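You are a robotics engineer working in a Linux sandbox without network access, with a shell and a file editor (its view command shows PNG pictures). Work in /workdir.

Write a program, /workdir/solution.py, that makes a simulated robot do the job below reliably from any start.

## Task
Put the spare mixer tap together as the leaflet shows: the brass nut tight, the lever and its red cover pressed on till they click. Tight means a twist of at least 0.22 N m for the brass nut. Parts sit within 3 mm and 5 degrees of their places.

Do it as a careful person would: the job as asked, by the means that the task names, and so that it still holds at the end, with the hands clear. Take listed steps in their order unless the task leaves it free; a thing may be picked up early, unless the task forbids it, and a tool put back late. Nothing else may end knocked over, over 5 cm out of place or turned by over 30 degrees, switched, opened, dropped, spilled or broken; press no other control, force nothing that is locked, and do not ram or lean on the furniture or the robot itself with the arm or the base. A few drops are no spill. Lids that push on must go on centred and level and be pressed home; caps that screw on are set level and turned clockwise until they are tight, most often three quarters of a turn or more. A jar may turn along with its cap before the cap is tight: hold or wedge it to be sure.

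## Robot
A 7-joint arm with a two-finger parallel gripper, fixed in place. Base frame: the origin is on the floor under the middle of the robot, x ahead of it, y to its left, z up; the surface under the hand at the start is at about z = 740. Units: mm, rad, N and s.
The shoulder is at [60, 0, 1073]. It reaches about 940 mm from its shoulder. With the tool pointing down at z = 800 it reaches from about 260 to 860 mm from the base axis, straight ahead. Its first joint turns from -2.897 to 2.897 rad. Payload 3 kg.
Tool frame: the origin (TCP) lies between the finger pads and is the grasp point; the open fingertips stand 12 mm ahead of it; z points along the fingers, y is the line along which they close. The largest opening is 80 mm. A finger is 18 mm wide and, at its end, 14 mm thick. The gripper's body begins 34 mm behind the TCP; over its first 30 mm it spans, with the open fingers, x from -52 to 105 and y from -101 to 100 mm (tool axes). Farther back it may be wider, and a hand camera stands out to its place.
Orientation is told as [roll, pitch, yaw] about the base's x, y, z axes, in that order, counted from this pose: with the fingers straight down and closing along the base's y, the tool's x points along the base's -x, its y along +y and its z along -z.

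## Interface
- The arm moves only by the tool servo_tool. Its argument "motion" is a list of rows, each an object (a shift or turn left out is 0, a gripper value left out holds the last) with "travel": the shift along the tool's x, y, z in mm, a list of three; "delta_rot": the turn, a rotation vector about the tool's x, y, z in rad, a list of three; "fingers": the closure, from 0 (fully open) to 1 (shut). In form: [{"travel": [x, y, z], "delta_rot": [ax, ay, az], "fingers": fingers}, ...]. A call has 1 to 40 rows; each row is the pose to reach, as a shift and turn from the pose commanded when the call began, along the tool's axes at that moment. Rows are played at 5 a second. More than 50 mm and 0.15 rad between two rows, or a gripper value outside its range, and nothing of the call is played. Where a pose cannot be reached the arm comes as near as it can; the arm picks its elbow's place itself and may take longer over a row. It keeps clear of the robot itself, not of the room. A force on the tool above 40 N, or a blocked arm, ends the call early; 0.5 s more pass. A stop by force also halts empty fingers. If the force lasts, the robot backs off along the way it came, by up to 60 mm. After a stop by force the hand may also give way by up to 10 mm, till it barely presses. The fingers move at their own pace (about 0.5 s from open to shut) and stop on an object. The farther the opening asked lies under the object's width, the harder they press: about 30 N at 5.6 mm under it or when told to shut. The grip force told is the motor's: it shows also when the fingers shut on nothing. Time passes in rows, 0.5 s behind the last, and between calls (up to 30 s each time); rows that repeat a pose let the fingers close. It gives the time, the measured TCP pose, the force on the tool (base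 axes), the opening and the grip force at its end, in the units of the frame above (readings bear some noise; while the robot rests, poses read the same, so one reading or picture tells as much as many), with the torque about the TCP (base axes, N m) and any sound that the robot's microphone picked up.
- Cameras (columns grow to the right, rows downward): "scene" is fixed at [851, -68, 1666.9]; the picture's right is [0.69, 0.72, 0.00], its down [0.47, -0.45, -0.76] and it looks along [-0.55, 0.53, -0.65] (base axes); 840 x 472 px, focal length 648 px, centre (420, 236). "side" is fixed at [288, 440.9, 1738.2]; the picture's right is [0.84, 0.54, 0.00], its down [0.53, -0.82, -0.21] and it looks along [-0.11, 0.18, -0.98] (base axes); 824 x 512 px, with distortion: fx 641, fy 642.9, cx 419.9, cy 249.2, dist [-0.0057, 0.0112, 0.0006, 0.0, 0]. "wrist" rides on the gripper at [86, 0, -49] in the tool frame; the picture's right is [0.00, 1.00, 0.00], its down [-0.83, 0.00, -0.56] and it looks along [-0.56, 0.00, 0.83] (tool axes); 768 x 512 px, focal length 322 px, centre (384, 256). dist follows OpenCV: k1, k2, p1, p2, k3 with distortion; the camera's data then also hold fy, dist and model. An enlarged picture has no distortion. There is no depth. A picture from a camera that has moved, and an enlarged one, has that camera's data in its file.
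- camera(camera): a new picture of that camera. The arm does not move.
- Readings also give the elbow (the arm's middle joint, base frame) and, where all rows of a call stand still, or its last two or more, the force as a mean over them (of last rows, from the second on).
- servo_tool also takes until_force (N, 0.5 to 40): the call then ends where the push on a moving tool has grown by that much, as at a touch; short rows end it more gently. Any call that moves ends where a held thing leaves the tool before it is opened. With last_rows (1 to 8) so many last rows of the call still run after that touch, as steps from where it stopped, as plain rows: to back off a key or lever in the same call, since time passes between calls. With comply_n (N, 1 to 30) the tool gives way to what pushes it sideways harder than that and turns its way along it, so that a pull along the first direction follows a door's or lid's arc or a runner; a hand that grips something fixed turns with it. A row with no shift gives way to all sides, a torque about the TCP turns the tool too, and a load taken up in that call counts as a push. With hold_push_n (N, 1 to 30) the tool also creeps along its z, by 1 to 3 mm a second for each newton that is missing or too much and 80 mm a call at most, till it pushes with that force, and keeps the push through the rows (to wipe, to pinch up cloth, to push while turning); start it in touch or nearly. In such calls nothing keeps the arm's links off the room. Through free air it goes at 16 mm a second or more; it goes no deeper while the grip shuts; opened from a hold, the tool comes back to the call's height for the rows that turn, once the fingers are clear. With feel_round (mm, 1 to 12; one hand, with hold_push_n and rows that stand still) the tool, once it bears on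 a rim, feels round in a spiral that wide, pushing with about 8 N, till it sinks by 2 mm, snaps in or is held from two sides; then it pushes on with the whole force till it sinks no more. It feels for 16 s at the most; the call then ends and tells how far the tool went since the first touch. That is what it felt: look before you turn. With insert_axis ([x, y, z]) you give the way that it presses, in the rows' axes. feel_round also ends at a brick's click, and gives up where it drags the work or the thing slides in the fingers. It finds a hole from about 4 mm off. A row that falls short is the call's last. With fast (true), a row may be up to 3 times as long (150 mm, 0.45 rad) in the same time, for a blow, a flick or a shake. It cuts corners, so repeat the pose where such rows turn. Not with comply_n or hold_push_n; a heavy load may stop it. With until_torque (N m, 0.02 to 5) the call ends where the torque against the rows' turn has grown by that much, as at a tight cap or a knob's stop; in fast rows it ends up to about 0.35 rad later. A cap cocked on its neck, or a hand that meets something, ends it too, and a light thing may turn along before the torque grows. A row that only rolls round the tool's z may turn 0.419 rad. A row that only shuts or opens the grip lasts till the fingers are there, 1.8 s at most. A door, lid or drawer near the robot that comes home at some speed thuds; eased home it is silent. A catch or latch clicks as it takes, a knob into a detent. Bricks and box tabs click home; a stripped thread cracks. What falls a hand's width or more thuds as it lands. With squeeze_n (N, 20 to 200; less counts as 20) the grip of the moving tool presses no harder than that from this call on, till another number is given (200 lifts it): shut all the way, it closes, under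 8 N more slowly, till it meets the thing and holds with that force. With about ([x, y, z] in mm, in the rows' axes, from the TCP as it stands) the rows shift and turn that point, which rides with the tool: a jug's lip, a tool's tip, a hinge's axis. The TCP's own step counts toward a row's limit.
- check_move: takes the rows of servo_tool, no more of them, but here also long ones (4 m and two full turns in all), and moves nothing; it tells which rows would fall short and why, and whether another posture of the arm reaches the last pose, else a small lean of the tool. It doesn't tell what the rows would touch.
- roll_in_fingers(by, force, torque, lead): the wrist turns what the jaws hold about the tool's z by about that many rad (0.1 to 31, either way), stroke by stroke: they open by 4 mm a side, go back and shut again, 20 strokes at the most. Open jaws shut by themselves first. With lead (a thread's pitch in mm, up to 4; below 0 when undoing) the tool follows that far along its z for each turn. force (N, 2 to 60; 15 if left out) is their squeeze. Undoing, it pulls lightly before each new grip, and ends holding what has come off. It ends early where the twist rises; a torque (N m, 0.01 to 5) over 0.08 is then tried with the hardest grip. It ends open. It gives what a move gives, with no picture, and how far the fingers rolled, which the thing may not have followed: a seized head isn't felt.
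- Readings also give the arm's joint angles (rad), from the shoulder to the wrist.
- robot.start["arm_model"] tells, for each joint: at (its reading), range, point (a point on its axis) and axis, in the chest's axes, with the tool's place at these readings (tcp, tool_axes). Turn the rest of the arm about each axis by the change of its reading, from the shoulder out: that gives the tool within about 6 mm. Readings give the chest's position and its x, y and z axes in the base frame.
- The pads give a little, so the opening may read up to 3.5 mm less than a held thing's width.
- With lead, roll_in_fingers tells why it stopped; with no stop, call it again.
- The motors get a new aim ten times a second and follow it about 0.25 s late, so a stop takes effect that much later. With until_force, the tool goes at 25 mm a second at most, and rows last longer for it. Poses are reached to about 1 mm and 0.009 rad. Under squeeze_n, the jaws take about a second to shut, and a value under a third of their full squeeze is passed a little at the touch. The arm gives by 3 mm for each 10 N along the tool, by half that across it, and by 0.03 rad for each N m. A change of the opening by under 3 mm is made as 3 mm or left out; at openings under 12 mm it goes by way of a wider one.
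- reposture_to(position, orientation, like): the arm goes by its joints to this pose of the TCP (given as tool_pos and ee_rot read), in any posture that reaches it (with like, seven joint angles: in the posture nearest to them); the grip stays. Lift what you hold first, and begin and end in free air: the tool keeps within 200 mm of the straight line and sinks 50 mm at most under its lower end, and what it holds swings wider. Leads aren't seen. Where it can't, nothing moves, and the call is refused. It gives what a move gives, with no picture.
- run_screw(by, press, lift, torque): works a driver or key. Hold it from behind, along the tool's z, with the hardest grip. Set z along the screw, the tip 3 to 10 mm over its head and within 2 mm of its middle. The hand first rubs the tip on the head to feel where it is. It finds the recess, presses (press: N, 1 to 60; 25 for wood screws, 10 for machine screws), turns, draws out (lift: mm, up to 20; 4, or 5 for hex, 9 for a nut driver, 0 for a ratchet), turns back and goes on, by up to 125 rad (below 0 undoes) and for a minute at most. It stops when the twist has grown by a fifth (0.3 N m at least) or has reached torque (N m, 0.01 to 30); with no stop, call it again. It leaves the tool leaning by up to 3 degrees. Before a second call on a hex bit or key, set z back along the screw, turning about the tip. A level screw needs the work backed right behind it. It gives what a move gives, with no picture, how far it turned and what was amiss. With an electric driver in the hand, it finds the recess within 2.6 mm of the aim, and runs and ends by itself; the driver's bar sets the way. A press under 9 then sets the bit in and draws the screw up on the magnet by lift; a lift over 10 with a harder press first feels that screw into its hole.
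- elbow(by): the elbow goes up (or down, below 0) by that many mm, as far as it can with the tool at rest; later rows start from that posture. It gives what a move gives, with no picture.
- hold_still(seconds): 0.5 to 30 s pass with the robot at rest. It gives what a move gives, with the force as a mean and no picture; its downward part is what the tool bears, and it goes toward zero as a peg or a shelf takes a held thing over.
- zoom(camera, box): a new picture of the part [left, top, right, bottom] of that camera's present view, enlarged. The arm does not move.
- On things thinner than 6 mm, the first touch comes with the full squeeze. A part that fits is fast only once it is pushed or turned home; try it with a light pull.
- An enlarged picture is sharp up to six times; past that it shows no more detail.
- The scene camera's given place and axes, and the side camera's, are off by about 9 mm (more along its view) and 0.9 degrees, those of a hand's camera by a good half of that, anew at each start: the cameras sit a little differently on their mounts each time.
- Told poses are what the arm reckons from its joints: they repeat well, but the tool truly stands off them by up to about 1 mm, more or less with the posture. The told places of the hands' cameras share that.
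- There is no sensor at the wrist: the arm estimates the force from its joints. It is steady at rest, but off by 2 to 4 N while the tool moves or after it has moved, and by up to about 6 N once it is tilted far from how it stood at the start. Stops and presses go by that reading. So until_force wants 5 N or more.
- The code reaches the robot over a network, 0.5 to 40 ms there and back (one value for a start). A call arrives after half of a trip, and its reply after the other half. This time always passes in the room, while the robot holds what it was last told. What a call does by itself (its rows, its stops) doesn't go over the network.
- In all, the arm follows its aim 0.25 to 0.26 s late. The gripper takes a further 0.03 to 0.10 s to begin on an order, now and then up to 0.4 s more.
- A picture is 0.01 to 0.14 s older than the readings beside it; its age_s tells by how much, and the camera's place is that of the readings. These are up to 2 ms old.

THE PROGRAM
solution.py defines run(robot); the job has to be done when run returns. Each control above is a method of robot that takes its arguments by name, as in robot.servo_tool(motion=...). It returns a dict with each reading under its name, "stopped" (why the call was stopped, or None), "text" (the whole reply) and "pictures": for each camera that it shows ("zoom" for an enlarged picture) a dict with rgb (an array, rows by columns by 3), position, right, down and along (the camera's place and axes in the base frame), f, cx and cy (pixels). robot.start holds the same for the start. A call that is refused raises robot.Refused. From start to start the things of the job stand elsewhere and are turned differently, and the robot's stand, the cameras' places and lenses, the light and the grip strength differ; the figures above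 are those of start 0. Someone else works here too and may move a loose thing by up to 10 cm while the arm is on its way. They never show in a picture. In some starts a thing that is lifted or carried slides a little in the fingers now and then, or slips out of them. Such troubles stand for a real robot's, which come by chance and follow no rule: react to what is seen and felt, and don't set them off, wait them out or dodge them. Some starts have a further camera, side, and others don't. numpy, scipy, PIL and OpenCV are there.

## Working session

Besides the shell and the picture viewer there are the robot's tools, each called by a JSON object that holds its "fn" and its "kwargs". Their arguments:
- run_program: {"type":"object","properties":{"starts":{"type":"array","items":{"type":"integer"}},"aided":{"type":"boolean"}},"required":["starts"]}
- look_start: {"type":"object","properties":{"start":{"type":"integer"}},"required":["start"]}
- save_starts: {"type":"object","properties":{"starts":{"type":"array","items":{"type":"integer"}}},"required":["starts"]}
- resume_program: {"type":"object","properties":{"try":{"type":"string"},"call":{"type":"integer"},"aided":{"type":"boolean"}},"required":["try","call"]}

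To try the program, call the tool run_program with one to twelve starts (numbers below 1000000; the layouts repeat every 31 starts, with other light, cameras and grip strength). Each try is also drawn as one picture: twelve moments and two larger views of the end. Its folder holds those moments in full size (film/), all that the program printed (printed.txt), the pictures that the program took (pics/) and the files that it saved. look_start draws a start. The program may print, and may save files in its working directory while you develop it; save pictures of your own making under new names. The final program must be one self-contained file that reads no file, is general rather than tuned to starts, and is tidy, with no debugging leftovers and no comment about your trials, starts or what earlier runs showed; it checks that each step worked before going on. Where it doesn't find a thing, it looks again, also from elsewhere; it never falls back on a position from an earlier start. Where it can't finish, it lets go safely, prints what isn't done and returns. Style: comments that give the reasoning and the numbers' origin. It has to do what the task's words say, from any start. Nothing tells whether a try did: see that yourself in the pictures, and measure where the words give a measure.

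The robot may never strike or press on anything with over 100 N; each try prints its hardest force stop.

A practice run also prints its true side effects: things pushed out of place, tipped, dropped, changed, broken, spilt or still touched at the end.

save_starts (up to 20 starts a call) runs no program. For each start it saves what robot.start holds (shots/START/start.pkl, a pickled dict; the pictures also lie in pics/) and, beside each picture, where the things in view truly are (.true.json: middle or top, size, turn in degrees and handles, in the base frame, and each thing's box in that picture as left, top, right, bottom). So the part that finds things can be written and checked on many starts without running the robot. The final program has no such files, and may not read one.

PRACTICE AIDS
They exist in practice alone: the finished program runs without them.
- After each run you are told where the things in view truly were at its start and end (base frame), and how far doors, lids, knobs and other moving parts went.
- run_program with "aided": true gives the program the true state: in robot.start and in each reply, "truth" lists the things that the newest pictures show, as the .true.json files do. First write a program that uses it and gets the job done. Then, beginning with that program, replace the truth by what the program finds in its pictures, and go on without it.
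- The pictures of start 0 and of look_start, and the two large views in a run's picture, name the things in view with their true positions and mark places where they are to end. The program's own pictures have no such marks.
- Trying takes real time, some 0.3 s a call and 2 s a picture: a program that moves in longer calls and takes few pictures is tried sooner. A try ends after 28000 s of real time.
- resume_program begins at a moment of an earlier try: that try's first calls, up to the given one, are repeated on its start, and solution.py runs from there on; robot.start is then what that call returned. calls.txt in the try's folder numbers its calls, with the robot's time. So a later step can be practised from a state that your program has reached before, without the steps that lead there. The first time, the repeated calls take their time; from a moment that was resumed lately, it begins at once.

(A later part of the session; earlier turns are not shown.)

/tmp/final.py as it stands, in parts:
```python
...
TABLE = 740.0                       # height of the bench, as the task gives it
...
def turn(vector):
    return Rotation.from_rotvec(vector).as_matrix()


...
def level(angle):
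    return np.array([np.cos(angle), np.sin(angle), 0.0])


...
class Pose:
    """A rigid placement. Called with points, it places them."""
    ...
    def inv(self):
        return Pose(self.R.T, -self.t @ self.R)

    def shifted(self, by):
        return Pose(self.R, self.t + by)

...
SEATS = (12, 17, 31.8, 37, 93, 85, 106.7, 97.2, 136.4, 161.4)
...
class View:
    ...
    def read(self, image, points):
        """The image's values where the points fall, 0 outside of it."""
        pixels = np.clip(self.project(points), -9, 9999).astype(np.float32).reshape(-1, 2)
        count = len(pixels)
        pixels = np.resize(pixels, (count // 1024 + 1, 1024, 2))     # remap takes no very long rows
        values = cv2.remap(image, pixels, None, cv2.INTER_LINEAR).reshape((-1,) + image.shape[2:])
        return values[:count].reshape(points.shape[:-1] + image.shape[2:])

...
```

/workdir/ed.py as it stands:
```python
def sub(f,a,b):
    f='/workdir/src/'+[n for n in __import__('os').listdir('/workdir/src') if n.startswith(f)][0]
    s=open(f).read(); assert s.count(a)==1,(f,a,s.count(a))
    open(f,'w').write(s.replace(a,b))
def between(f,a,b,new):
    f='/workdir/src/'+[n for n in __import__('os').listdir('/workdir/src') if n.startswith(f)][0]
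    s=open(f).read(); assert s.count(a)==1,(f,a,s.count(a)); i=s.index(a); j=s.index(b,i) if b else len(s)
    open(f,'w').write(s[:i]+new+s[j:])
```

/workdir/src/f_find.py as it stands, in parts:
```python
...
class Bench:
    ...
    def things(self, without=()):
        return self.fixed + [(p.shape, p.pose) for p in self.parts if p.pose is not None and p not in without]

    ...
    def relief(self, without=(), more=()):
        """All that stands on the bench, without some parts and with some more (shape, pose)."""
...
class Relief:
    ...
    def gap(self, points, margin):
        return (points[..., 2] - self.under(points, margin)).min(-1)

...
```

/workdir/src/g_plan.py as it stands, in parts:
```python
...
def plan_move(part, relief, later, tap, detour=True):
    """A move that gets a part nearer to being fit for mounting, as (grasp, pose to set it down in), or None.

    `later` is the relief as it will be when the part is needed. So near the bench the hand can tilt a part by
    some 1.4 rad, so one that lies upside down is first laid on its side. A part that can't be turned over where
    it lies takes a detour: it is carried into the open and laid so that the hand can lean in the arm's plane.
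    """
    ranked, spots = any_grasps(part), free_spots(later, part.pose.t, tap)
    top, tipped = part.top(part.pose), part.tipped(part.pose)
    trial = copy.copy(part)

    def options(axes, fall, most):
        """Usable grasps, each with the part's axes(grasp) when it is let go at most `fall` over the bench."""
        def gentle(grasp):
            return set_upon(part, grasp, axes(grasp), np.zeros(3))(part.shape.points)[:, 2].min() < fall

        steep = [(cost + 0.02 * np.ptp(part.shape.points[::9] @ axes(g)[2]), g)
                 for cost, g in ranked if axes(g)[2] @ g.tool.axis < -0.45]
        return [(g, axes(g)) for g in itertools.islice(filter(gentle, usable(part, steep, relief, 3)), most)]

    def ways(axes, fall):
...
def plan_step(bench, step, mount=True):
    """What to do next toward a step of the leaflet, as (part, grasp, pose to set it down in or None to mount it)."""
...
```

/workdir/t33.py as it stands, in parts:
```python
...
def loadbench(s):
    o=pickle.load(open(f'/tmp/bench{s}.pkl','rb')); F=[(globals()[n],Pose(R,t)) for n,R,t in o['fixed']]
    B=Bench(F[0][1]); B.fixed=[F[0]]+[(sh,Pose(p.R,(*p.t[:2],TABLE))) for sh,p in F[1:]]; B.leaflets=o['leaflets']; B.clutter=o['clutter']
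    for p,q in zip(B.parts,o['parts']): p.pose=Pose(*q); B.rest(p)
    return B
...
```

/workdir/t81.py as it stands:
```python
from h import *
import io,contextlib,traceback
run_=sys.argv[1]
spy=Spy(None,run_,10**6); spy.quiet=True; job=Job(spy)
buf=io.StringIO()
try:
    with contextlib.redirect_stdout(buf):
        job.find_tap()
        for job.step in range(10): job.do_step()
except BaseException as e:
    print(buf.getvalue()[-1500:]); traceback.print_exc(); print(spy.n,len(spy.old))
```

```bash
cd /workdir && cat > /tmp/e.py <<'EOF'
import sys; sys.path.insert(0,'/workdir')
from ed import *
sub('g','''    trial = copy.copy(part)

''','''    trial = copy.copy(part)
    landing = part.hub if tipped > 2.1 else part.shape.points       # stood on its handle, the lever may fall back

''')
sub('g','''np.zeros(3))(part.shape.points)[:, 2].min() < fall''','''np.zeros(3))(landing)[:, 2].min() < fall''')
EOF
python /tmp/e.py; cat > t92.py <<'EOF'
__name__='x'; exec(open('t33.py').read())
rng=np.random.default_rng(int(sys.argv[1]))
for n in range(int(sys.argv[2])):
    s=int(rng.choice([0,1,2,3,4,6,7,8,9,10,11,12,13,14,15])); B=loadbench(s); step=8
    for k in range(step):
        p=B.parts[k]; p.fitted=True; p.pose=B.tap.shifted(Z*SEATS[k])
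    p=B.parts[step]; p.pose=None
    R=[turn(Y*.37)@turn(X*np.pi),turn(Y*.06)@turn(X*np.pi)][rng.integers(2)]
    pts=np.vstack([pose(sh.points) for sh,pose in B.things()]); rel=B.relief([p])
    for _ in range(3000):
        spot=B.tap(level(rng.uniform(0,6.28))*rng.uniform(80,300))*[1,1,0]; A=turn(Z*rng.uniform(0,6.28))@R
        pose=Pose(A,spot-A@p.shape.middle*[1,1,0]+Z*(TABLE-(p.shape.points@A[2]).min()))
        if rel.gap(pose(p.shape.points),2)>-.5 and 380<np.linalg.norm(spot)<850: break
    p.pose=pose; out=f'{n} b{s} tilt{pose.tilt:.2f} at{B.tap.inv()(spot)[:2].round()} r{np.linalg.norm(spot):.0f}:'; t0=time.time()
    for k in range(4):
        try: q,g,pose=plan_step(B,step)
        except Stuck: out+=' FAIL'; break
        if q is not p: out+=' other'; q.pose=pose; continue
        if abs(pose.tilt-p.pose.tilt)<.1: out+=' carry'+'R'*g.rough; p.pose=pose; continue
        out+=f' flip z{pose.t[2]-TABLE:.0f} tilt{pose.tilt:.2f}'; break
    print(out,'%.0fs'%(time.time()-t0),flush=True)
EOF
export OMP_NUM_THREADS=1; timeout 550 python t92.py 1 16 > /tmp/o1 & timeout 550 python t92.py 2 16 > /tmp/o2; wait; cat /tmp/o1 /tmp/o2
```

```text
0 b8 tilt3.08 at[   4. -198.] r505: flip z33 tilt1.65 7s
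1 b7 tilt3.08 at[  -0. -142.] r526: flip z33 tilt1.48 4s
2 b1 tilt3.08 at[232. -58.] r696: flip z33 tilt1.50 8s
3 b14 tilt2.77 at[162. 144.] r787: flip z21 tilt1.30 19s
4 b6 tilt3.08 at[ 126. -169.] r574: flip z33 tilt1.48 11s
5 b6 tilt3.08 at[  28. -119.] r563: flip z32 tilt1.52 6s
6 b6 tilt2.77 at[ 131. -129.] r608: flip z20 tilt1.21 6s
7 b14 tilt2.77 at[-146. -189.] r445: flip z33 tilt1.47 7s
8 b15 tilt2.77 at[110. -26.] r685: flip z20 tilt1.24 3s
9 b6 tilt3.08 at[ 169. -149.] r616: flip z32 tilt1.51 11s
10 b11 tilt3.08 at[  53. -104.] r579: flip z33 tilt1.65 6s
11 b12 tilt2.77 at[ -43. -111.] r525: flip z33 tilt1.47 7s
12 b8 tilt2.77 at[-100. -144.] r531: flip z23 tilt1.29 11s
13 b4 tilt3.08 at[  57. -144.] r524: flip z32 tilt1.52 5s
14 b14 tilt2.77 at[133.  -4.] r636: flip z20 tilt1.24 4s
15 b4 tilt2.77 at[112. 118.] r790: flip z43 tilt1.47 33s
0 b13 tilt2.77 at[132.  48.] r724: flip z20 tilt1.24 8s
1 b4 tilt3.08 at[103. 142.] r813: flip z33 tilt1.48 5s
2 b15 tilt2.77 at[-197. -217.] r454: flip z20 tilt1.24 2s
3 b6 tilt2.77 at[ 60. 144.] r817: flip z20 tilt1.24 3s
4 b11 tilt3.08 at[  24. -148.] r529: flip z34 tilt1.62 15s
5 b3 tilt2.77 at[ 129. -180.] r508: flip z20 tilt1.24 3s
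6 b9 tilt3.08 at[ 167. -135.] r629: flip z32 tilt1.52 12s
7 b7 tilt2.77 at[ -55. -144.] r528: flip z20 tilt1.21 4s
8 b0 tilt2.77 at[  16. -169.] r513: flip z21 tilt1.35 13s
9 b15 tilt2.77 at[261.  33.] r802: flip z20 tilt1.24 2s
10 b4 tilt2.77 at[226. -95.] r609: flip z20 tilt1.24 5s
11 b14 tilt3.08 at[145.  12.] r654: flip z33 tilt1.48 11s
12 b10 tilt3.08 at[71. 59.] r807: carry flip z33 tilt1.50 33s
13 b6 tilt2.77 at[-38.  83.] r728: carry flip z20 tilt1.24 27s
14 b15 tilt2.77 at[-108.  -93.] r574: flip z33 tilt1.47 7s
15 b7 tilt3.08 at[117.  46.] r719: flip z32 tilt1.51 6s
```

```bash
cd /workdir && export OMP_NUM_THREADS=1; timeout 570 python t81.py 043_start257 2>&1 | grep -E "=====|WAYS|MISMATCH|Error" | cut -c1-200 & cd /workdir; python mkfinal.py; wc -l solution.py; sed -n 1,380p solution.py; wait
```

```text
arg unused eye edges 232
arg unused up edges 232
2139 lines
2138 solution.py
"""Puts the spare mixer tap together as its leaflet shows.

All measuring is done with the hand camera. Colours tell roughly where a part is; the edges of a model of
the part then tell its pose to a fraction of a millimetre. Lengths are in mm, angles in rad, forces in N.
"""
import copy
import functools
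import heapq
import itertools
from collections import namedtuple

import cv2
import numpy as np
from scipy.ndimage import gaussian_filter1d, maximum_filter
from scipy.spatial import cKDTree
from scipy.spatial.transform import Rotation
from scipy.stats import norm, qmc

TABLE = 740.0                       # height of the bench, as the task gives it
X, Y, Z = np.eye(3)
TURNS = np.array(sorted(range(-8, 8), key=abs)) * np.pi / 8       # all round, the smallest first


class Trouble(Exception):
    """A step did not work out; the text says what."""


class Stuck(Exception):
    """A step did not work out, and trying it again would do no good."""


# ---------------------------------------------------------------------------------------------- geometry

def unit(v):
    v = np.asarray(v, float)
    return v / (np.linalg.norm(v, axis=-1, keepdims=True) + 1e-12)


def turn(vector):
    return Rotation.from_rotvec(vector).as_matrix()


def turn_of(matrix):
    return Rotation.from_matrix(matrix).as_rotvec()


def heading(v):
    return float(np.arctan2(v[1], v[0]))


def level(angle):
    return np.array([np.cos(angle), np.sin(angle), 0.0])


def wrap(angle):
    return (angle + np.pi) % (2 * np.pi) - np.pi


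def angle_between(a, b):
    return float(np.arccos(np.clip(unit(a) @ unit(b), -1, 1)))


def turn_onto(a, b):
    """The smallest turn that takes direction a to direction b."""
    axis = np.cross(a, b)
    if np.linalg.norm(axis) < 1e-9:
        axis = np.cross(a, X if abs(unit(a)[0]) < 0.9 else Y)
    return turn(unit(axis) * angle_between(a, b))


def ramp(value, low, high):
    return np.clip((value - low) / (high - low), 0, 1)


class Pose:
    """A rigid placement. Called with points, it places them."""

    def __init__(self, R=np.eye(3), t=(0, 0, 0)):
        self.R, self.t = np.array(R, float), np.array(t, float)

    def __call__(self, points):
        return np.asarray(points, float) @ self.R.T + self.t

    def __matmul__(self, other):
        return Pose(self.R @ other.R, self(other.t))

    def inv(self):
        return Pose(self.R.T, -self.t @ self.R)

    def shifted(self, by):
        return Pose(self.R, self.t + by)

    def at_height(self, height):
        return Pose(self.R, (*self.t[:2], height))

    def twisted(self, twist):
        """Shifted by twist[:3] and turned about its own origin by twist[3:]."""
        return Pose(turn(twist[3:6]) @ self.R, self.t + twist[:3])

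    @property
    def axis(self):
        return self.R[:, 2]

    @property
    def tilt(self):
        return angle_between(self.axis, Z)

    @property
    def yaw(self):
        return heading(self.R[:, 0])


def standing(place, yaw=0.0):
    return Pose(turn(Z * yaw), place)


def fingers_down(yaw):
    """Tool axes with the fingers straight down; the hand camera then looks along the heading `yaw`."""
    return turn(Z * yaw) @ np.diag([-1.0, 1.0, -1.0])


# ------------------------------------------------------------------------------------------------ shapes

class Turned:
    """A solid of revolution.

    `outline` runs (radius, height) from the bottom outward, up and back in. `rims` are the indices of the
    corners that show as a crisp circle.
    """
    CELL = 0.25

    def __init__(self, outline, stuff, rims=(), at=(0, 0, 0), axis=Z):
        self.outline, self.stuff, self.rims = np.array(outline, float), stuff, rims
        self.frame = Pose(turn_onto(Z, axis), at)
        self.low = self.outline[:, 1].min()
        cells = (self.outline - [0, self.low]) / self.CELL
        self.section = np.zeros(np.ceil(cells.max(0)[::-1]).astype(int) + 2, np.uint8)
        cv2.fillPoly(self.section, [np.round(cells).astype(np.int32)], 1)
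        self.section = cv2.erode(self.section, None)        # so that a grazing line of sight passes

    def faces(self):
        """Each piece of the outline with its outward normal, as (radial, axial)."""
        for a, b in zip(self.outline, np.roll(self.outline, -1, 0)):
            if a[0] + b[0] > 0:
                yield a, b, unit([b[1] - a[1], a[0] - b[0]])

    def holds(self, points):
        q = self.frame.inv()(points)
        col = np.round(np.hypot(q[..., 0], q[..., 1]) / self.CELL).astype(int)
        row = np.round((q[..., 2] - self.low) / self.CELL).astype(int)
        rows, cols = self.section.shape
        return (row >= 0) & (self.section[np.clip(row, 0, rows - 1), np.minimum(col, cols - 1)] > 0)

    def skin(self, step):
        points, normals = [], []
        for a, b, n in self.faces():
            count = max(1, round(np.linalg.norm(b - a) / step))
            for r, h in a + np.outer((np.arange(count) + 0.5) / count, b - a):
                out = ring(max(6, round(2 * np.pi * r / step)))
                points.append(r * out + h * Z)
                normals.append(n[0] * out + n[1] * Z)
        return self.frame(np.vstack(points)), np.vstack(normals) @ self.frame.R.T

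    def edges(self, eye, up, step):
        """Points on the edges that a camera at `eye` may see, and the edges' directions there."""
        eye, up = self.frame.inv()(eye), up @ self.frame.R
        points, along = [np.zeros((0, 3))], [np.zeros((0, 3))]
        for r, h in self.outline[list(self.rims)]:
            out = ring(max(16, round(2 * np.pi * r / step)))
            points.append(r * out + h * Z)
            along.append(np.cross(Z, out))
        for a, b, n in self.faces():
            length = np.linalg.norm(b - a)
            if n[0] < 0.9 or length < 4:
                continue
            out = ring(360)
            normals = n[0] * out + n[1] * Z
            to_eye = unit(eye - (a[0] + b[0]) / 2 * out - (a[1] + b[1]) / 2 * Z)
            facing = (normals * to_eye).sum(1)
            lines = np.sign(facing) != np.sign(np.roll(facing, 1))
            if self.stuff == 'chrome':
                # Chrome mirrors the bench below the horizon and the room above it. That border is sharper
                # than the outline. The bench's edge lies about 0.1 rad under the true horizon.
                rise = (2 * facing[:, None] * normals - to_eye) @ up + 0.1
                lines |= (np.sign(rise) != np.sign(np.roll(rise, 1))) & (facing > 0.25) & (abs(up[2]) < 0.6)
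            count = max(2, round(length / step))
            profile = a + np.outer((np.arange(count) + 0.5) / count, b - a)
            for o in out[lines]:
                points.append(np.outer(profile[:, 0], o) + np.outer(profile[:, 1], Z))
                along.append(np.tile(unit((b - a)[0] * o + (b - a)[1] * Z), (count, 1)))
        return self.frame(np.vstack(points)), np.vstack(along) @ self.frame.R.T


class Block:
    """A box between two corners. Of its edges only those round its top are taken as crisp."""

    def __init__(self, low, high, stuff, frame=Pose(), rounding=0.0):
        self.half = (np.array(high, float) - low) / 2
        self.frame = frame @ Pose(t=np.array(low) + self.half)
        self.stuff, self.rounding = stuff, rounding

    def holds(self, points):
        return (abs(self.frame.inv()(points)) < self.half - 0.3 * self.rounding).all(-1)

    def distance(self, points):
        beyond = abs(self.frame.inv()(points)) - self.half
        return np.linalg.norm(np.maximum(beyond, 0), axis=-1) + np.minimum(beyond.max(-1), 0)

    def skin(self, step):
        points, normals = [], []
        for k, side in itertools.product(range(3), (-1, 1)):
            ticks = [np.linspace(-h, h, max(2, round(2 * h / step) + 1)) for h in self.half]
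            ticks[k] = [side * self.half[k]]
            points.append(np.stack(np.meshgrid(*ticks), -1).reshape(-1, 3))
            normals.append(np.tile(side * np.eye(3)[k], (len(points[-1]), 1)))
        return self.frame(np.vstack(points)), np.vstack(normals) @ self.frame.R.T

    def edges(self, eye, up, step):
        corners = (self.half - 0.3 * self.rounding) * [[-1, -1, 1], [1, -1, 1], [1, 1, 1], [-1, 1, 1]]
        return Lines(self.frame(np.stack([corners, np.roll(corners, -1, 0)], 1))).edges(eye, up, step)


class Lines:
    """Straight edges without a body."""

    def __init__(self, ends):
        self.ends = np.array(ends, float)

    def holds(self, points):
        return np.zeros(points.shape[:-1], bool)

    def edges(self, eye, up, step):
        """They are the same from everywhere; `eye` and `up` only match the solids' call."""
        points, along = [], []
        for a, b in self.ends:
            count = max(2, round(np.linalg.norm(b - a) / step))
            points.append(a + np.outer((np.arange(count) + 0.5) / count, b - a))
            along.append(np.tile(unit(b - a), (count, 1)))
        return np.vstack(points), np.vstack(along)


def ring(count):
    angles = np.arange(count) * 2 * np.pi / count
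    return np.c_[np.cos(angles), np.sin(angles), np.zeros(count)]


def rod(start, end, radius, stuff):
    span = np.array(end, float) - start
    length = np.linalg.norm(span)
    return Turned([(0, 0), (radius, 0), (radius, length), (0, length)], stuff, at=start, axis=span)


def washer(inner, outer, height, stuff):
    return Turned([(inner, 0), (outer, 0), (outer, height), (inner, height)], stuff, rims=(0, 1, 2, 3))


class Shape:
    """A rigid thing made of solids, with points spread over its surface."""
    SIGHT = np.r_[0.9:12:0.9, 12:60:2.4, 60:160:5]       # where a line of sight is tested for cover

    def __init__(self, *solids, step=3.0):
        self.solids = solids
        bodies = [s for s in solids if not isinstance(s, Lines)]
        skins = [s.skin(step) for s in bodies]
        points, normals = (np.vstack(v) for v in zip(*skins))
        stuff = np.concatenate([[s.stuff] * len(p) for s, (p, _) in zip(bodies, skins)])
        bare = ~self.holds(points + 0.8 * normals)
        self.points, self.normals, self.stuff = points[bare], normals[bare], stuff[bare]
        self.middle, self.size = (self.points.min(0) + self.points.max(0)) / 2, np.ptp(self.points, axis=0)

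    def holds(self, points):
        return np.any([s.holds(points) for s in self.solids], 0)

    def hides(self, points, eye):
        return self.holds(points[:, None] + unit(eye - points)[:, None] * self.SIGHT[:, None]).any(1)

    def edges(self, eye, up, step):
        points, along = (np.vstack(v) for v in zip(*[s.edges(eye, up, step) for s in self.solids]))
        seen = ~self.hides(points, eye)
        return points[seen], along[seen]


# The kit's sizes were measured with the hand camera. Each part's origin is the middle of its bottom face,
# z is up as it sits in the tap, and the spout's pipe and the lever's handle point along -x.
PLATE_TOP, POST_TOP = 10.0, 115.0
BODY = Shape(
    Turned([(0, PLATE_TOP), (20.55, PLATE_TOP), (20.55, 100), (20.55, 113.8), (17.85, 114), (17.85, 85), (0, 85)],
           'brass', rims=(2, 3, 4)),
    Block((-50, -50, 0), (50, 50, 10.6), 'dark', rounding=0.5),
    Block((-72, -12.2, 0), (-49.5, 12.2, 1.7), 'chrome'), Block((49.5, -12.2, 0), (72, 12.2, 1.7), 'chrome'), step=4.0)

SHAPES = {
    'base seal': Shape(washer(21.3, 28.45, 5, 'black')),
    'plinth ring': Shape(Turned([(21.3, 0), (29.8, 0), (28.1, 13.7), (21.3, 13.7)], 'chrome', rims=(0, 1, 2, 3))),
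    'slip ring': Shape(washer(21.1, 28.1, 5, 'white')),
    'spout': Shape(
        Turned([(21.1, 0), (27.5, 0), (27.5, 55), (21.1, 55)], 'chrome', rims=(0, 1, 2, 3)),
        rod((-26, 0, 26), (-143, 0, 76.5), 9.8, 'chrome'), rod((-143, 0, 76.5), (-158, 0, 76), 9.8, 'chrome'),
        rod((-158, 0, 76), (-164, 0, 63), 9.8, 'chrome'), rod((-164, 0, 63), (-164, 0, 50), 9.8, 'chrome'),
        Turned([(0, 40), (11.5, 40), (11.5, 51), (0, 51)], 'chrome', rims=(1, 2), at=(-164, 0, 0))),
    'cartridge': Shape(
        Turned([(0, 0), (16.5, 0), (17.4, 0.9), (17.4, 33.7), (0, 33.7)], 'blue', rims=(2, 3)),
        Turned([(0, 33.7), (11.55, 33.7), (11.55, 48.8), (10.5, 49.8), (0, 49.8)], 'white', rims=(1, 2)),
        Turned([(0, 49.8), (4.5, 49.8), (4.5, 66.8), (3.5, 67.8), (0, 67.8)], 'white', rims=(1, 3)), step=2.0),
    'brass nut': Shape(Turned([(21, 0), (24.85, 0), (24.85, 16), (24.2, 16.8), (12.25, 16.8), (12.25, 11.6),
                               (21, 11.6)], 'brass', rims=(0, 1, 3, 4, 5))),
    'dome cover': Shape(Turned([(26.5, 0), (28.7, 0), (28.7, 24), (27.3, 29), (24, 33), (18.5, 35.3), (12.7, 36.1),
                                (12.7, 33.8), (22, 31), (26.5, 24)], 'chrome', rims=(0, 1, 6))),
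    'lever': Shape(
        Turned([(0, 0), (22, 0), (21, 22), (18, 25), (0, 25)], 'chrome', rims=(1, 2, 3)),
        Turned([(0, 25), (3.8, 25), (3.8, 30), (2.8, 31), (0, 31)], 'brass', rims=(3,)),
        Block((-80, -8.9, -6.5), (0, 8.9, 0), 'chrome', Pose(turn(Y * 0.18), (-18, 0, 20.8)), rounding=2.0), step=2.5),
    'red cover': Shape(Turned([(0, 7), (4.1, 7), (4.1, 0.5), (4.8, 0), (8.9, 0), (8.9, 9.8), (6, 13), (0, 13)], 'red',
                              rims=(2, 4, 5, 6)), step=2.0),
}

LEAFLET = ('base seal', 'plinth ring', 'slip ring', 'spout', 'slip ring', 'cartridge', 'brass nut', 'dome cover',
           'lever', 'red cover')

# A place to grip: a cylinder by its middle, axis, half length and width. `offset` shifts it along the fingers'
# line, to take a ring by its wall. The rubber seal is only taken that way, as it goes oval in a grip across it.
# On a `flat` hold the fingers close within 0.45 rad of the part's y, which keeps them inside the friction cone.
Hold = namedtuple('Hold', 'middle axis half width offset flat', defaults=(0.0, False))

# How a part goes on: it is taken by its first hold with the TCP at one of `heights` over its bottom. Its bottom
# is then `over` the bench when it clears the tap, meets what guides it at `entry`, and is let go at `release`.
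Recipe = namedtuple('Recipe', 'holds heights over entry release')
RECIPES = {
    'base seal': Recipe([Hold(Z * 2.5, Z, 2.5, 9, 23.9)], (14,), POST_TOP, POST_TOP, 110),
    # The hand's face lies 34 behind the TCP, so a ring can be carried only some 40 down the post.
    'plinth ring': Recipe([Hold(Z * 7, Z, 7, 58.5), Hold(Z * 7, Z, 7, 10, 24.1)], (14.5,), POST_TOP, POST_TOP, 72),
    'slip ring': Recipe([Hold(Z * 2.5, Z, 2.5, 56.2), Hold(Z * 2.5, Z, 2.5, 9, 23.6)],
                        (9.5, 12.8), POST_TOP, POST_TOP, 77),
    'spout': Recipe([Hold(Z * 27.5, Z, 27.5, 55), Hold(np.array([-62, 0, 41.5]), unit([-117, 0, 50.5]), 24, 19.6)],
                    (48,), POST_TOP, POST_TOP, 36),
    'cartridge': Recipe([Hold(Z * 42, Z, 8, 23.1), Hold(Z * 17, Z, 16, 34.8)], (48,), POST_TOP, POST_TOP, 83),
    'brass nut': Recipe([Hold(Z * 8, Z, 8, 49.7)], (16,), 153, 124, 107),
    'dome cover': Recipe([Hold(Z * 12, Z, 12, 57.4)], (26,), 153, 124, 94),
    'lever': Recipe([Hold(Z * 11, Z, 11, 43), Hold(np.array([-60, 0, 25.1]), turn(Y * 0.18) @ X, 35, 17.8, flat=True),
                     Hold(Z * 28, Z, 3, 7.6)], (18,), 153, 153, 130),
    'red cover': Recipe([Hold(Z * 5, Z, 5, 17.8)], (14,), 167, 167, 157),
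}
# Where each part's bottom ends up over the bench, in the leaflet's order: the sum of the heights below it.
SEATS = (12, 17, 31.8, 37, 93, 85, 106.7, 97.2, 136.4, 161.4)

# What else stands on the bench. The rings start on the board's rail, the spout at times on its two pegs.
BOARD_TOP, RAIL_TOP = 12.0, 20.0
BOARD = Shape(Block((-85, -135, 0), (85, 135, BOARD_TOP), 'dark'),
              Block((37, -120, BOARD_TOP), (53, 120, RAIL_TOP), 'dark'),
              Turned([(0, 12), (19, 12), (19, 52), (0, 52)], 'dark', rims=(2,), at=(-45, -90, 0)),
              Turned([(0, 12), (9, 12), (9, 52), (0, 52)], 'dark', rims=(2,), at=(-45, 74, 0)), step=5.0)
POT = Shape(Turned([(0, 0), (27.5, 0), (27.5, 95), (25, 95), (25, 4), (0, 4)], 'teal', rims=(1, 2, 3)), step=5.0)
KNOB = Shape(Turned([(0, 0), (7, 2), (12, 9), (12, 16), (7, 23), (0, 25)], 'teal'), step=4.0)


def finger_edges(opening):
    """The crisp edges of both fingers as the hand camera sees them, in the tool frame."""
    ends = np.array([[(7.6, 1.5, 10.1), (7.6, 13, 10.1)],         # outline of the tip
                     [(8.4, 9.3, -5), (7.7, 9.6, 8.5)],           # black pad against white finger
                     [(-8.7, 0.8, -5.7), (-8.7, 7.3, -5.7)],      # far edge of the pad's back
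                     [(-8.7, -0.1, -5), (-8.7, -0.1, 0)],         # far edge of the pad's face
                     [(-7.5, 8.05, -5.9), (7, 8.05, -5.9)]])      # pad's back against the finger
    ends = ends + [0, opening / 2, 0]
    return Lines(np.vstack([ends, ends * [1, -1, 1]]))


def finger_blocks(opening):
    """Pads and shanks of both fingers in the tool frame: 18 wide, 14 thick, ending 12 past the TCP."""
    blocks = []
    for side in (1, -1):
        for inner, outer, half, back, front in ((0, 14.5, 9, -7, 12), (8, 26, 10.5, -36, -7)):
            y = sorted(side * (opening / 2 + np.array([inner, outer])))
            blocks.append(Block((-half, y[0], back), (half, y[1], front), 'black'))
    return blocks


# ---------------------------------------------------------------------------------------------- pictures

# The hand camera's place in the tool frame as the task gives it: columns are right, down and along.
MOUNT = Pose(turn(Y * -0.598) @ np.array([[0, -1, 0], [1, 0, 0], [0, 0, 1]]), (86, 0, -49))
===== 8 lever mount [ 0.  0. 18.] 59
WAYS lever [(1, 0.85, 2.78, [260.0, 509.0, 756.0]), (1, 0.78, 2.78, [260.0, 510.0, 756.0]), (1, 0.51, 2.8, [262.0, 511.0, 761.0]), (0, 0.32, 0.29, [266.0, 508.0, 765.0])]
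===== 8 lever [306.82 447.65 784.9 ] [ 0.32  0.09 -6.43] 59
REPLAY MISMATCH 292 elbow zoom
```

```bash
cd /workdir && sed -n 380,705p solution.py; cat mkfinal.py
```

```text
MOUNT = Pose(turn(Y * -0.598) @ np.array([[0, -1, 0], [1, 0, 0], [0, 0, 1]]), (86, 0, -49))


def log_colours(rgb, blur):
    """Brightness, warmth (red over blue) and greenness. Light and colour cast only add constants to these."""
    c = np.log(cv2.GaussianBlur(rgb.astype(np.float32), (0, 0), blur) + 8)
    return np.dstack([c[..., :2].mean(2), c[..., 0] - c[..., 2], c[..., 1] - (c[..., 0] + c[..., 2]) / 2])


def bench_colour(pictures):
    """The colour of the bench's light wood in one camera's pictures."""
    c = np.vstack([log_colours(p['rgb'], 1.0)[::4, ::4].reshape(-1, 3) for p in pictures])
    wood = (c[:, 0] > 4.2) & (abs(c[:, 1] - 0.8) < 0.4) & (abs(c[:, 2] - 0.07) < 0.1)
    return np.median(c[wood] if wood.mean() > 0.03 else c, 0)


def stuff_map(colours, stuff):
    """How much each pixel looks like the material, from 0 to 1. Colours are counted from the bench's.

    Measured (warmth, greenness): grey (-0.5, -0.04), brass (0.8 and more, 0.35), red (0.6, -0.55),
    blue (-1.5, -0.1), teal (-0.9, 0.4). Dark wood has the bench's hue and is 0.7 to 0.9 darker.
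    """
    light, warm, green = np.moveaxis(colours, -1, 0)
    if stuff in ('chrome', 'white', 'black'):
        grey = ramp(warm, -0.17, -0.33) * ramp(warm, -1.05, -0.85) * ramp(abs(green + 0.04), 0.22, 0.14)
        return grey * {'chrome': ramp(light, -1.3, -0.8), 'white': ramp(light, -0.25, 0.15),
                       'black': ramp(light, -0.35, -0.7)}[stuff]
    if stuff == 'brass':
        return ramp(green, 0.09, 0.18) * ramp(warm, 0.05, 0.3)
    if stuff == 'red':
        return ramp(green, -0.18, -0.32) * ramp(warm, -0.2, 0.05)
    if stuff == 'blue':
        return ramp(warm, -0.85, -1.1) * ramp(green, 0.15, 0.03)
    if stuff == 'teal':
        return ramp(green, 0.1, 0.2) * ramp(warm, -0.3, -0.5)
    wood = ramp(warm, -0.35, -0.2) * ramp(warm, 0.7, 0.5) * ramp(abs(green + 0.02), 0.18, 0.1)
    dark = np.maximum(ramp(light, -0.4, -0.65), ramp(green, -0.02, -0.045) * ramp(light, -0.05, -0.25))
    return wood * (dark if stuff == 'dark' else 1 - dark)


class View:
    """A picture and its camera. The hand camera's picture comes with the tool's pose and the camera's `mount`."""

    def __init__(self, picture, bench, mount=None, opening=80.0):
        self.rgb = picture['rgb']
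        self.focal = picture['f']
        self.centre = np.array([picture['cx'], picture['cy']]) - 0.5
        self.colours = (log_colours(self.rgb, 0.8) - bench).astype(np.float32)
        self.maps = {}
        self.fingers, self.opening = [], opening
        if mount is None:
            self.camera = Pose(np.c_[picture['right'], picture['down'], picture['along']], picture['position'])
        else:
            self.tool = picture['tool']
            self.camera = self.tool @ mount
            self.fingers = finger_blocks(opening)

    def project(self, points):
        q = self.camera.inv()(points)
        return self.centre + self.focal * q[..., :2] / np.maximum(q[..., 2:], 1e-3)

    def open_pixels(self):
        """1 where the picture shows the room, 0 where a finger is in the way."""
        if 'open' not in self.maps:
            mask = np.ones(self.rgb.shape[:2], np.float32)
            for block in self.fingers:
                corners = block.frame((block.half + 0.5) * list(itertools.product((-1, 1), repeat=3)))
                outline = cv2.convexHull(self.project(self.tool(corners)).astype(np.int32))
                cv2.fillConvexPoly(mask, outline, 0)
            self.maps['open'] = mask
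        return self.maps['open']

    def read(self, image, points):
        """The image's values where the points fall, 0 outside of it."""
        pixels = np.clip(self.project(points), -9, 9999).astype(np.float32).reshape(-1, 2)
        count = len(pixels)
        pixels = np.resize(pixels, (count // 1024 + 1, 1024, 2))     # remap takes no very long rows
        values = cv2.remap(image, pixels, None, cv2.INTER_LINEAR).reshape((-1,) + image.shape[2:])
        return values[:count].reshape(points.shape[:-1] + image.shape[2:])

    def likeness_map(self, stuff):
        if stuff not in self.maps:
            self.maps[stuff] = stuff_map(self.colours, stuff).astype(np.float32)
        return self.maps[stuff]

    def likeness(self, stuff, points):
        return self.read(self.likeness_map(stuff), points)

    def shows(self, points):
        """Which points fall inside the picture with no finger in front of them."""
        pixels = self.project(points)
        seen = ((pixels > 3) & (pixels < np.array(self.rgb.shape[1::-1]) - 4)).all(-1)
        if self.fingers:
            near, eye = self.tool.inv()(points), self.tool.inv()(self.camera.t)
            path = eye + unit(near - eye)[:, None] * np.arange(60.0, 130.0, 2.0)[:, None]
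            before = np.arange(60.0, 130.0, 2.0) < np.linalg.norm(near - eye, axis=1)[:, None] - 1
            seen &= ~(np.any([b.holds(path) for b in self.fingers], 0) & before).any(1)
        return seen


def shared_likeness(views, stuff, points):
    """The likeness at points in space, as a mean over the views that show them."""
    shown = [v.read(v.open_pixels(), points) for v in views]
    total = sum(v.likeness(stuff, points) * s for v, s in zip(views, shown))
    return total / np.maximum(sum(shown), min(len(views), 1.5))


# ------------------------------------------------------------------------------------------ edge fitting

TRIALS = norm.ppf(qmc.Halton(6, seed=0).random(3000) * 0.998 + 0.001)


class Clues:
    """The edges that one view shows near a model's edges.

    For each model point, `across` is the direction that crosses its edge in the picture, and `strength`
    tells how sharp a step in colour lies at each of the `offsets` (mm) along that direction.
    """

    def __init__(self, view, points, along, reach):
        self.view, self.points = view, points
        self.across = unit(np.cross(points - view.camera.t, along))
        self.offsets = np.linspace(-reach, reach, 81)
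        pixel = np.linalg.norm(points.mean(0) - view.camera.t) / view.focal if len(points) else 1.0
        self.pixel = pixel
        if not len(points):
            self.strength = np.zeros((0, 81))
            return
        line = points[:, None] + self.across[:, None] * self.offsets[:, None]
        # Three parallel scans, so that grain and edges that run another way count for little.
        scans = [view.read(view.colours, line + (along * k * max(pixel, 0.35))[:, None]) for k in (-2, 0, 2)]
        colours = np.mean(scans, 0) * [1.0, 1.5, 2.0]               # shadows change brightness but not hue
        step = self.offsets[1] - self.offsets[0]
        blur = max(0.8 * step, 0.7 * pixel, 0.1)
        slope = np.linalg.norm(gaussian_filter1d(colours, blur / step, axis=1, order=1, mode='nearest'), axis=2)
        jump = slope * 2.5 * np.hypot(blur, pixel) / step
        inside = view.read(np.ones(view.rgb.shape[:2], np.float32), line) > 0.99
        self.strength = jump * (maximum_filter(~inside, (1, 9)) == 0)

    def peaks(self, count=4):
        """Offsets and weights of the sharpest steps at each point."""
        s = self.strength
        before, at, after = s[:, :-2], s[:, 1:-1], s[:, 2:]
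        height = np.where((at > before) & (at >= after), at, 0)
        where = self.offsets[1:-1] + (self.offsets[1] - self.offsets[0]) * np.clip(
            0.5 * (after - before) / np.maximum(2 * at - before - after, 1e-6), -0.5, 0.5)
        best = np.argsort(-height, 1)[:, :count]
        height = np.take_along_axis(height, best, 1)
        return np.take_along_axis(where, best, 1), height ** 2 / (height ** 2 + 0.2 ** 2)

    def by_thing(self, origin):
        """How a twist of the thing about `origin` moves each point across its edge."""
        return np.c_[self.across, np.cross(self.points - origin, self.across)]

    def by_camera(self):
        """The same for a twist of the camera in its own axes."""
        R = self.view.camera.R
        return -self.by_thing(self.view.camera.t) @ np.kron(np.eye(2), R)

    def matched(self, within):
        where, weight = self.peaks()
        return (weight * (abs(where) < max(within, 1.2 * self.pixel))).max(1, initial=0)


def gather(view, shape, pose, reach, others=()):
    """Clues for a shape at a pose. `others` are (shape, pose) of things that may stand before it."""
    points, along = shape.edges(pose.inv()(view.camera.t), Z @ pose.R, np.clip(shape.size.max() / 40, 0.8, 2.5))
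    points, along = pose(points), along @ pose.R.T
    seen = view.shows(points)
    for other, place in others:
        seen &= ~other.hides(place.inv()(points), place.inv()(view.camera.t))
    return Clues(view, points[seen], along[seen], reach)


def best_twist(effect, clues, spread, offset, reach):
    """The change of the unknowns that lays the most model points on edges.

    `effect` tells how each unknown moves each point, `spread` is each unknown's expected size and `offset`
    how far it has moved already. Many trial changes are scored; the best are polished by least squares.
    """
    where, weight = (np.vstack(v) for v in zip(*[c.peaks() for c in clues]))
    if len(where) < 12:
        return np.zeros(len(spread))
    effect, offset = effect * spread, offset / spread
    grid = np.linspace(-reach, reach, 61)
    table = (weight[..., None] * np.exp(-0.5 * ((where[..., None] - grid) / (reach / 7)) ** 2)).max(1)
    table[:, [0, -1]] = 0
    # Trials spread as the unknowns do, but no wider than the scans reach.
    narrowing = np.eye(len(spread)) + effect.T @ effect / len(effect) / (0.3 * reach) ** 2
    trials = np.zeros((len(TRIALS), len(spread)))
    trials[1:, :6] = TRIALS[1:] * np.linspace(0.3, 1.2, len(TRIALS) - 1)[:, None]
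    trials = trials @ np.linalg.inv(np.linalg.cholesky(narrowing))
    sample = np.arange(0, len(effect), max(1, len(effect) // 300))
    cells = np.clip(np.rint((trials @ effect[sample].T / reach + 1) * 30).astype(int), 0, 60)
    trials = trials[np.r_[0, np.argsort(-table[sample, cells].sum(1))[:10]]]
    pixel = max(c.pixel for c in clues)
    stiffness = 1 / len(effect) ** 0.5       # points along one edge share their errors
    for width in np.maximum(reach * np.array([0.25, 0.2, 0.15, 0.12, 0.1, 0.08, 0.06]), max(0.7 * pixel, 0.12)):
        miss = where - (trials @ effect.T)[..., None]
        pull = weight * np.exp(-0.5 * (miss / width) ** 2)
        score = pull.max(2).sum(1) * stiffness - 0.1 * ((trials + offset) ** 2).sum(1)
        pull = pull / (pull.sum(2, keepdims=True) + 0.3) * stiffness / width ** 2
        normal = np.einsum('tn,ni,nj->tij', pull.sum(2), effect, effect, optimize=True) + np.eye(len(spread))
        trials = trials + np.linalg.solve(normal, ((pull * miss).sum(2) @ effect - trials - offset)[..., None])[..., 0]
    return trials[np.argmax(score)] * spread


def fit(views, shape, pose, spread, axes=np.eye(3), reach=8.0, others=()):
    """Lays a shape's edges on the views' edges. Gives the pose and the share of the edges that was found.

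    `spread` is how far the given pose may be off: three shifts and three turns along `axes`. With several
    views each may be off sideways by 0.002 rad, as the arm's own error differs from posture to posture.
    """
    to_world = np.kron(np.eye(2), axes)
    loose = 2 * len(views) if len(views) > 1 else 0
    spread = np.r_[np.maximum(spread, [0.01] * 3 + [1e-4] * 3), [0.002] * loose]
    offset = np.zeros(len(spread))
    cameras = [v.camera for v in views]
    floor = max(1.0, 4 * max(np.linalg.norm(pose.t - v.camera.t) / v.focal for v in views))
    for reach in np.maximum(reach * np.array([1, 0.7, 0.4, 0.2, 0.1]), floor):
        clues = [gather(v, shape, pose, reach, others) for v in views]
        effect = [np.c_[c.by_thing(pose.t) @ to_world, np.zeros((len(c.points), loose))] for c in clues]
        for k in range(loose // 2):
            effect[k][:, 6 + 2 * k:8 + 2 * k] = clues[k].by_camera()[:, 3:5]
        change = best_twist(np.vstack(effect), clues, spread, offset, reach)
        offset += change
        pose = pose.twisted(to_world @ change[:6])
        for k in range(loose // 2):
            views[k].camera = cameras[k] @ Pose(turn(np.r_[offset[6 + 2 * k:8 + 2 * k], 0]))
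    found = np.concatenate([gather(v, shape, pose, floor, others).matched(0.45) for v in views])
    for view, camera in zip(views, cameras):
        view.camera = camera
    return pose, float(found.sum() / max(len(found), 30))


def colour_match(views, shape, pose, others=()):
    """The share of the shape's surface that has the right colour in the views; None if too little shows."""
    likes = []
    for view in views:
        eye = pose.inv()(view.camera.t)
        to_eye = unit(eye - shape.points)
        facing = (shape.normals * to_eye).sum(1)
        mirrored_up = (2 * facing[:, None] * shape.normals - to_eye) @ (Z @ pose.R)
        # Chrome looks grey only where it mirrors the room, not the bench.
        index = np.flatnonzero((facing > 0.25) & ((shape.stuff != 'chrome') | (mirrored_up > 0.15)))
        index = index[::max(1, len(index) // 250)]
        points = pose(shape.points[index])
        seen = view.shows(points) & ~shape.hides(shape.points[index], eye)
        for other, place in others:
            seen &= ~other.hides(place.inv()(points), place.inv()(view.camera.t))
        if seen.sum() >= max(6, 0.25 * len(index)):
            likes.append(np.concatenate([view.likeness(s, points[seen & (shape.stuff[index] == s)])
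                                         for s in set(shape.stuff[index][seen])]).mean())
    return float(np.mean(likes)) if likes else None


def plain_match(edges, colours, least=0.55):
    """Whether a fit from close by is a true one.

    A part that is there matches 0.65 to 0.9 of its edges, or about 0.5 where it is dark or mirrors its
    surroundings; then its colour has to agree. The rims of other parts match up to 0.56.
    """
    return edges > 0.63 or (edges > 0.4 and (colours or 0) > least)


def calibrate(views, finger_view, body):
    """Finds the camera's true place on the gripper together with the tap body's pose.

    The fingers pin the camera down where parts will be held; the body, seen from all sides, fixes its tilt.
    The task puts the camera's error at some 5 mm (more along its view) and 0.009 rad.
    """
    points, along = finger_edges(finger_view.opening).edges(None, None, 0.4)
    points, along = finger_view.tool(points), along @ finger_view.tool.R.T
    spread = np.array([6, 6, 9, 0.008, 0.008, 0.008, 10, 10, 1.5, 0.1])

    def refine(offset, reaches, with_body):
        for reach in reaches:
            mount = MOUNT @ Pose(turn(offset[3:6]), offset[:3])
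            pose = body.twisted(np.r_[offset[6:9], 0, 0, offset[9]])
            for view in views + [finger_view]:
                view.camera = view.tool @ mount
            clues = [Clues(finger_view, points, along, reach)] + [gather(v, BODY, pose, reach) for v in with_body]
            effect = [np.c_[c.by_camera(), c.by_thing(pose.t)[:, [0, 1, 2, 5]] * (k > 0)] for k, c in enumerate(clues)]
            offset = offset + best_twist(np.vstack(effect), clues, spread, offset, reach)
        found = [c.matched(0.5).mean() for c in clues]
        return min(found[0], np.mean(found)), offset, mount, pose

    shifts = itertools.product((-11, -4, 4, 11), (-11, -4, 4, 11), (-11, 0, 11))
    offset = max((refine(np.r_[s, np.zeros(7)], (8, 5, 3, 1.5, 1.2), []) for s in shifts), key=lambda r: r[0])[1]
    refine(offset, [1.2], [])       # leaves the views' cameras at the best of these
    body = fit(views, BODY, body, [8, 8, 1, 0, 0, 0.1], reach=14)[0]
    quality, _, mount, body = refine(offset, (2, 1.5, 1.2, 1.2, 1.2), views)
    return mount, body, quality


def post_candidates(views, centre, radius):
    """Places where a tall brass tube stands on a dark plate, the likeliest first."""
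    ticks = np.arange(-radius, radius + 1, 6.0)
    floor = np.stack(np.meshgrid(centre[0] + ticks, centre[1] + ticks, [TABLE], indexing='ij'), -1)[:, :, 0]

    def mean(stuff, offsets):
        return np.mean([shared_likeness(views, stuff, floor + o) for o in offsets], 0)

    tube = mean('brass', [h * Z + o for h in (20, 45, 70, 95, 110) for o in ring(3) * 10])
    score = tube * (0.5 + mean('dark', ring(12) * 38 + PLATE_TOP * Z)) - mean('brass', ring(12) * 60 + 60 * Z)
    score[np.linalg.norm(floor[..., :2], axis=-1) > 900] = 0          # beyond the arm: the leaflet's drawings
    peaks = (score == maximum_filter(score, 15)) & (score > 0.35)
    return list(floor[peaks][np.argsort(-score[peaks])])


def plate_yaw(views, post):
    """How the plate is turned, by its dark corners and its two metal tabs. Its y points away from the robot."""
    yaws = bearing(post) + np.linspace(-np.pi, 0, 61)
    corners = list(itertools.product((-43, 43), (-43, 43), [PLATE_TOP]))
    tabs = list(itertools.product((-66, -58, 58, 66), (-7, 7), [2]))
    score = sum(shared_likeness(views, stuff, np.stack([standing(post, y)(points) for y in yaws])).mean(1)
                for stuff, points in (('dark', corners), ('chrome', tabs)))
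    return yaws[np.argmax(gaussian_filter1d(score, 1.5))]


# --------------------------------------------------------------------------------------------------- arm

SHOULDER = np.array([60.0, 0.0, 1073.0])
MAST = np.array([-164.0, 170.0, 0.0])       # the camera mast on the robot's own stand, measured with the hand camera
LEFTMOST = 2.06                             # the bearing at which the forearm comes up against the mast

import glob, re, ast, sys
text = ''.join(open(f).read() for f in sorted(glob.glob('/workdir/src/[a-h]_*.py')))
text = '\n'.join(l for l in text.split('\n') if not l.endswith('#DBG'))
tree = ast.parse(text)
out = sys.argv[1] if len(sys.argv) > 1 else '/workdir/solution.py'
open(out, 'w').write(text)
lines = text.split('\n')
for k, l in enumerate(lines, 1):
    if len(l) > 120: print('long', k, len(l))
    if l != l.rstrip(): print('trail', k)
    if re.match(r'(def|class|@|# ---)', l) and not lines[k-2].startswith(('@',)):
        blanks = 0
        while lines[k - 2 - blanks] == '': blanks += 1
        if blanks != 2 and not lines[k-2-blanks].startswith('# ---'): print('blanks', k, blanks, l[:40])
words = re.findall(r'\w+', text)
from collections import Counter
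c = Counter(words)
for n in ast.walk(tree):
    names = []
    if isinstance(n, (ast.FunctionDef, ast.ClassDef)): names = [n.name]
    elif isinstance(n, (ast.Import, ast.ImportFrom)): names = [(a.asname or a.name) for a in n.names]
    for name in names:
        if c[name] < 2 and not name.startswith('__'): print('unused', name)
loads = {n.id for n in ast.walk(tree) if isinstance(n, ast.Name) and isinstance(n.ctx, ast.Load)}
aloads = {n.attr for n in ast.walk(tree) if isinstance(n, ast.Attribute) and isinstance(n.ctx, ast.Load)}
for n in ast.walk(tree):
    if isinstance(n, ast.Attribute) and isinstance(n.ctx, ast.Store) and n.attr not in aloads: print('attr unused', n.attr, n.lineno)
    if isinstance(n, ast.FunctionDef):
        l = {m.id for m in ast.walk(n) if isinstance(m, ast.Name) and isinstance(m.ctx, ast.Load)}
        for m in ast.walk(n):
            if isinstance(m, ast.Name) and isinstance(m.ctx, ast.Store) and m.id not in l and m.id != '_': print('local unused', m.id, m.lineno)
        for a in n.args.args:
            if a.arg not in l and a.arg != 'self': print('arg unused', a.arg, n.name, n.lineno)
        if n.name not in loads and n.name not in aloads and not n.name.startswith('__') and n.name != 'run': print('func unused', n.name)
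for n in tree.body:
    if isinstance(n, ast.Assign):
        for m in ast.walk(n):
            if isinstance(m, ast.Name) and isinstance(m.ctx, ast.Store) and m.id not in loads: print('global unused', m.id)
print(len(lines), 'lines')
```

```bash
cd /workdir && grep -n -i -E "print\(|DBG|VERBOSE|open\(|pickle|truth|start [0-9]|trial|earlier|tried|runs?\b" solution.py | cut -c1-170; python -m pyflakes solution.py 2>&1 | head; awk 'length>120' solution.py | wc -l
```

```text
127:    `outline` runs (radius, height) from the bottom outward, up and back in. `rims` are the indices of the
489:TRIALS = norm.ppf(qmc.Halton(6, seed=0).random(3000) * 0.998 + 0.001)
509:        # Three parallel scans, so that grain and edges that run another way count for little.
558:    how far it has moved already. Many trial changes are scored; the best are polished by least squares.
567:    # Trials spread as the unknowns do, but no wider than the scans reach.
569:    trials = np.zeros((len(TRIALS), len(spread)))
570:    trials[1:, :6] = TRIALS[1:] * np.linspace(0.3, 1.2, len(TRIALS) - 1)[:, None]
571:    trials = trials @ np.linalg.inv(np.linalg.cholesky(narrowing))
573:    cells = np.clip(np.rint((trials @ effect[sample].T / reach + 1) * 30).astype(int), 0, 60)
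574:    trials = trials[np.r_[0, np.argsort(-table[sample, cells].sum(1))[:10]]]
578:        miss = where - (trials @ effect.T)[..., None]
580:        score = pull.max(2).sum(1) * stiffness - 0.1 * ((trials + offset) ** 2).sum(1)
583:        trials = trials + np.linalg.solve(normal, ((pull * miss).sum(2) @ effect - trials - offset)[..., None])[..., 0]
584:    return trials[np.argmax(score)] * spread
1141:        # Seen from aside, a leaflet's top covers bench beyond its ends. There the border of the paper runs steeply.
1380:            # A pad spans 9 to each side and from -7 to 12 along the finger. A slanting axis runs out at its corner.
1455:    trial = copy.copy(part)
1479:            trial.pose = part.settled(pose)
1480:            if next(mounting_grasps(trial, later, tap), None):
1488:        for grasp, trial.pose in itertools.islice(laid, 1):
1489:            if plan_move(trial, later, later, tap, detour=False):
1490:                return grasp, trial.pose
2126:            print(f"The hand isn't clear: {trouble}.")
2129:def run(robot):
2135:        print('The tap is put together.')
2137:        print(f'Stopped: {trouble}. Not done: {", ".join(LEAFLET[job.step:])}.')
python3.13: No module named pyflakes
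0
```

```bash
cd /workdir && sed -i 's/\bTRIALS\b/SCATTER/g; s/\btrials\b/probes/g; s/Many trial changes are scored/Many scattered changes are scored/; s/# Trials spread as/# The probes spread as/' src/c_vision.py && sed -i 's/\btrial\b/moved/g' src/g_plan.py && grep -n "moved\b" src/g_plan.py && python mkfinal.py && grep -n -i "trial" solution.py; grep -h "^TWIST" runs/043*/printed.txt | awk '{printf "%.2f ", $2}'; echo; grep -c "heard: snap" runs/043*/printed.txt; python -c "import solution" && cp solution.py bak/final_b.py && mkdir -p bak/src_n && cp src/*.py bak/src_n/
```

```text
206:    moved = copy.copy(part)
230:            moved.pose = part.settled(pose)
231:            if next(mounting_grasps(moved, later, tap), None):
239:        for grasp, moved.pose in itertools.islice(laid, 1):
240:            if plan_move(moved, later, later, tap, detour=False):
241:                return grasp, moved.pose
arg unused eye edges 232
arg unused up edges 232
2139 lines
0.46 0.37 0.54 0.30 0.36 0.47 0.46 0.48 0.70 0.51 
runs/043_start255/printed.txt:2
runs/043_start256/printed.txt:2
runs/043_start257/printed.txt:2
runs/043_start258/printed.txt:2
runs/043_start259/printed.txt:2
runs/043_start260/printed.txt:2
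runs/043_start261/printed.txt:2
runs/043_start262/printed.txt:2
runs/043_start263/printed.txt:2
runs/043_start264/printed.txt:2
```

```bash
cd /workdir && ls runs/043_start258; grep -n -i -E "heard|left the tool|snap" runs/043_start260/calls.txt | cut -c1-250 | head -8; sed -n 240,244p runs/043_start258/calls.txt | cut -c1-400; grep -n "TWIST" runs/043_start258/printed.txt | cut -c1-300
```

```text
calls.txt
film
film.png
log.pkl
pics
printed.txt
solution.py
240 544.5 s servo_tool
241 545.2 s servo_tool
242 546.0 s servo_tool
243 546.7 s servo_tool
244 547.4 s servo_tool
472:TWIST 0.3025 0.07750000000000001 [0.5, 0.22, 0.21, 0.18, 0.19, -0.14, 0.69, 0.56, 0.44, 0.36, 0.45, 0.19, 0.27, 0.16, 0.19, 0.36, 0.15, 0.27, 0.11, 0.23]
```

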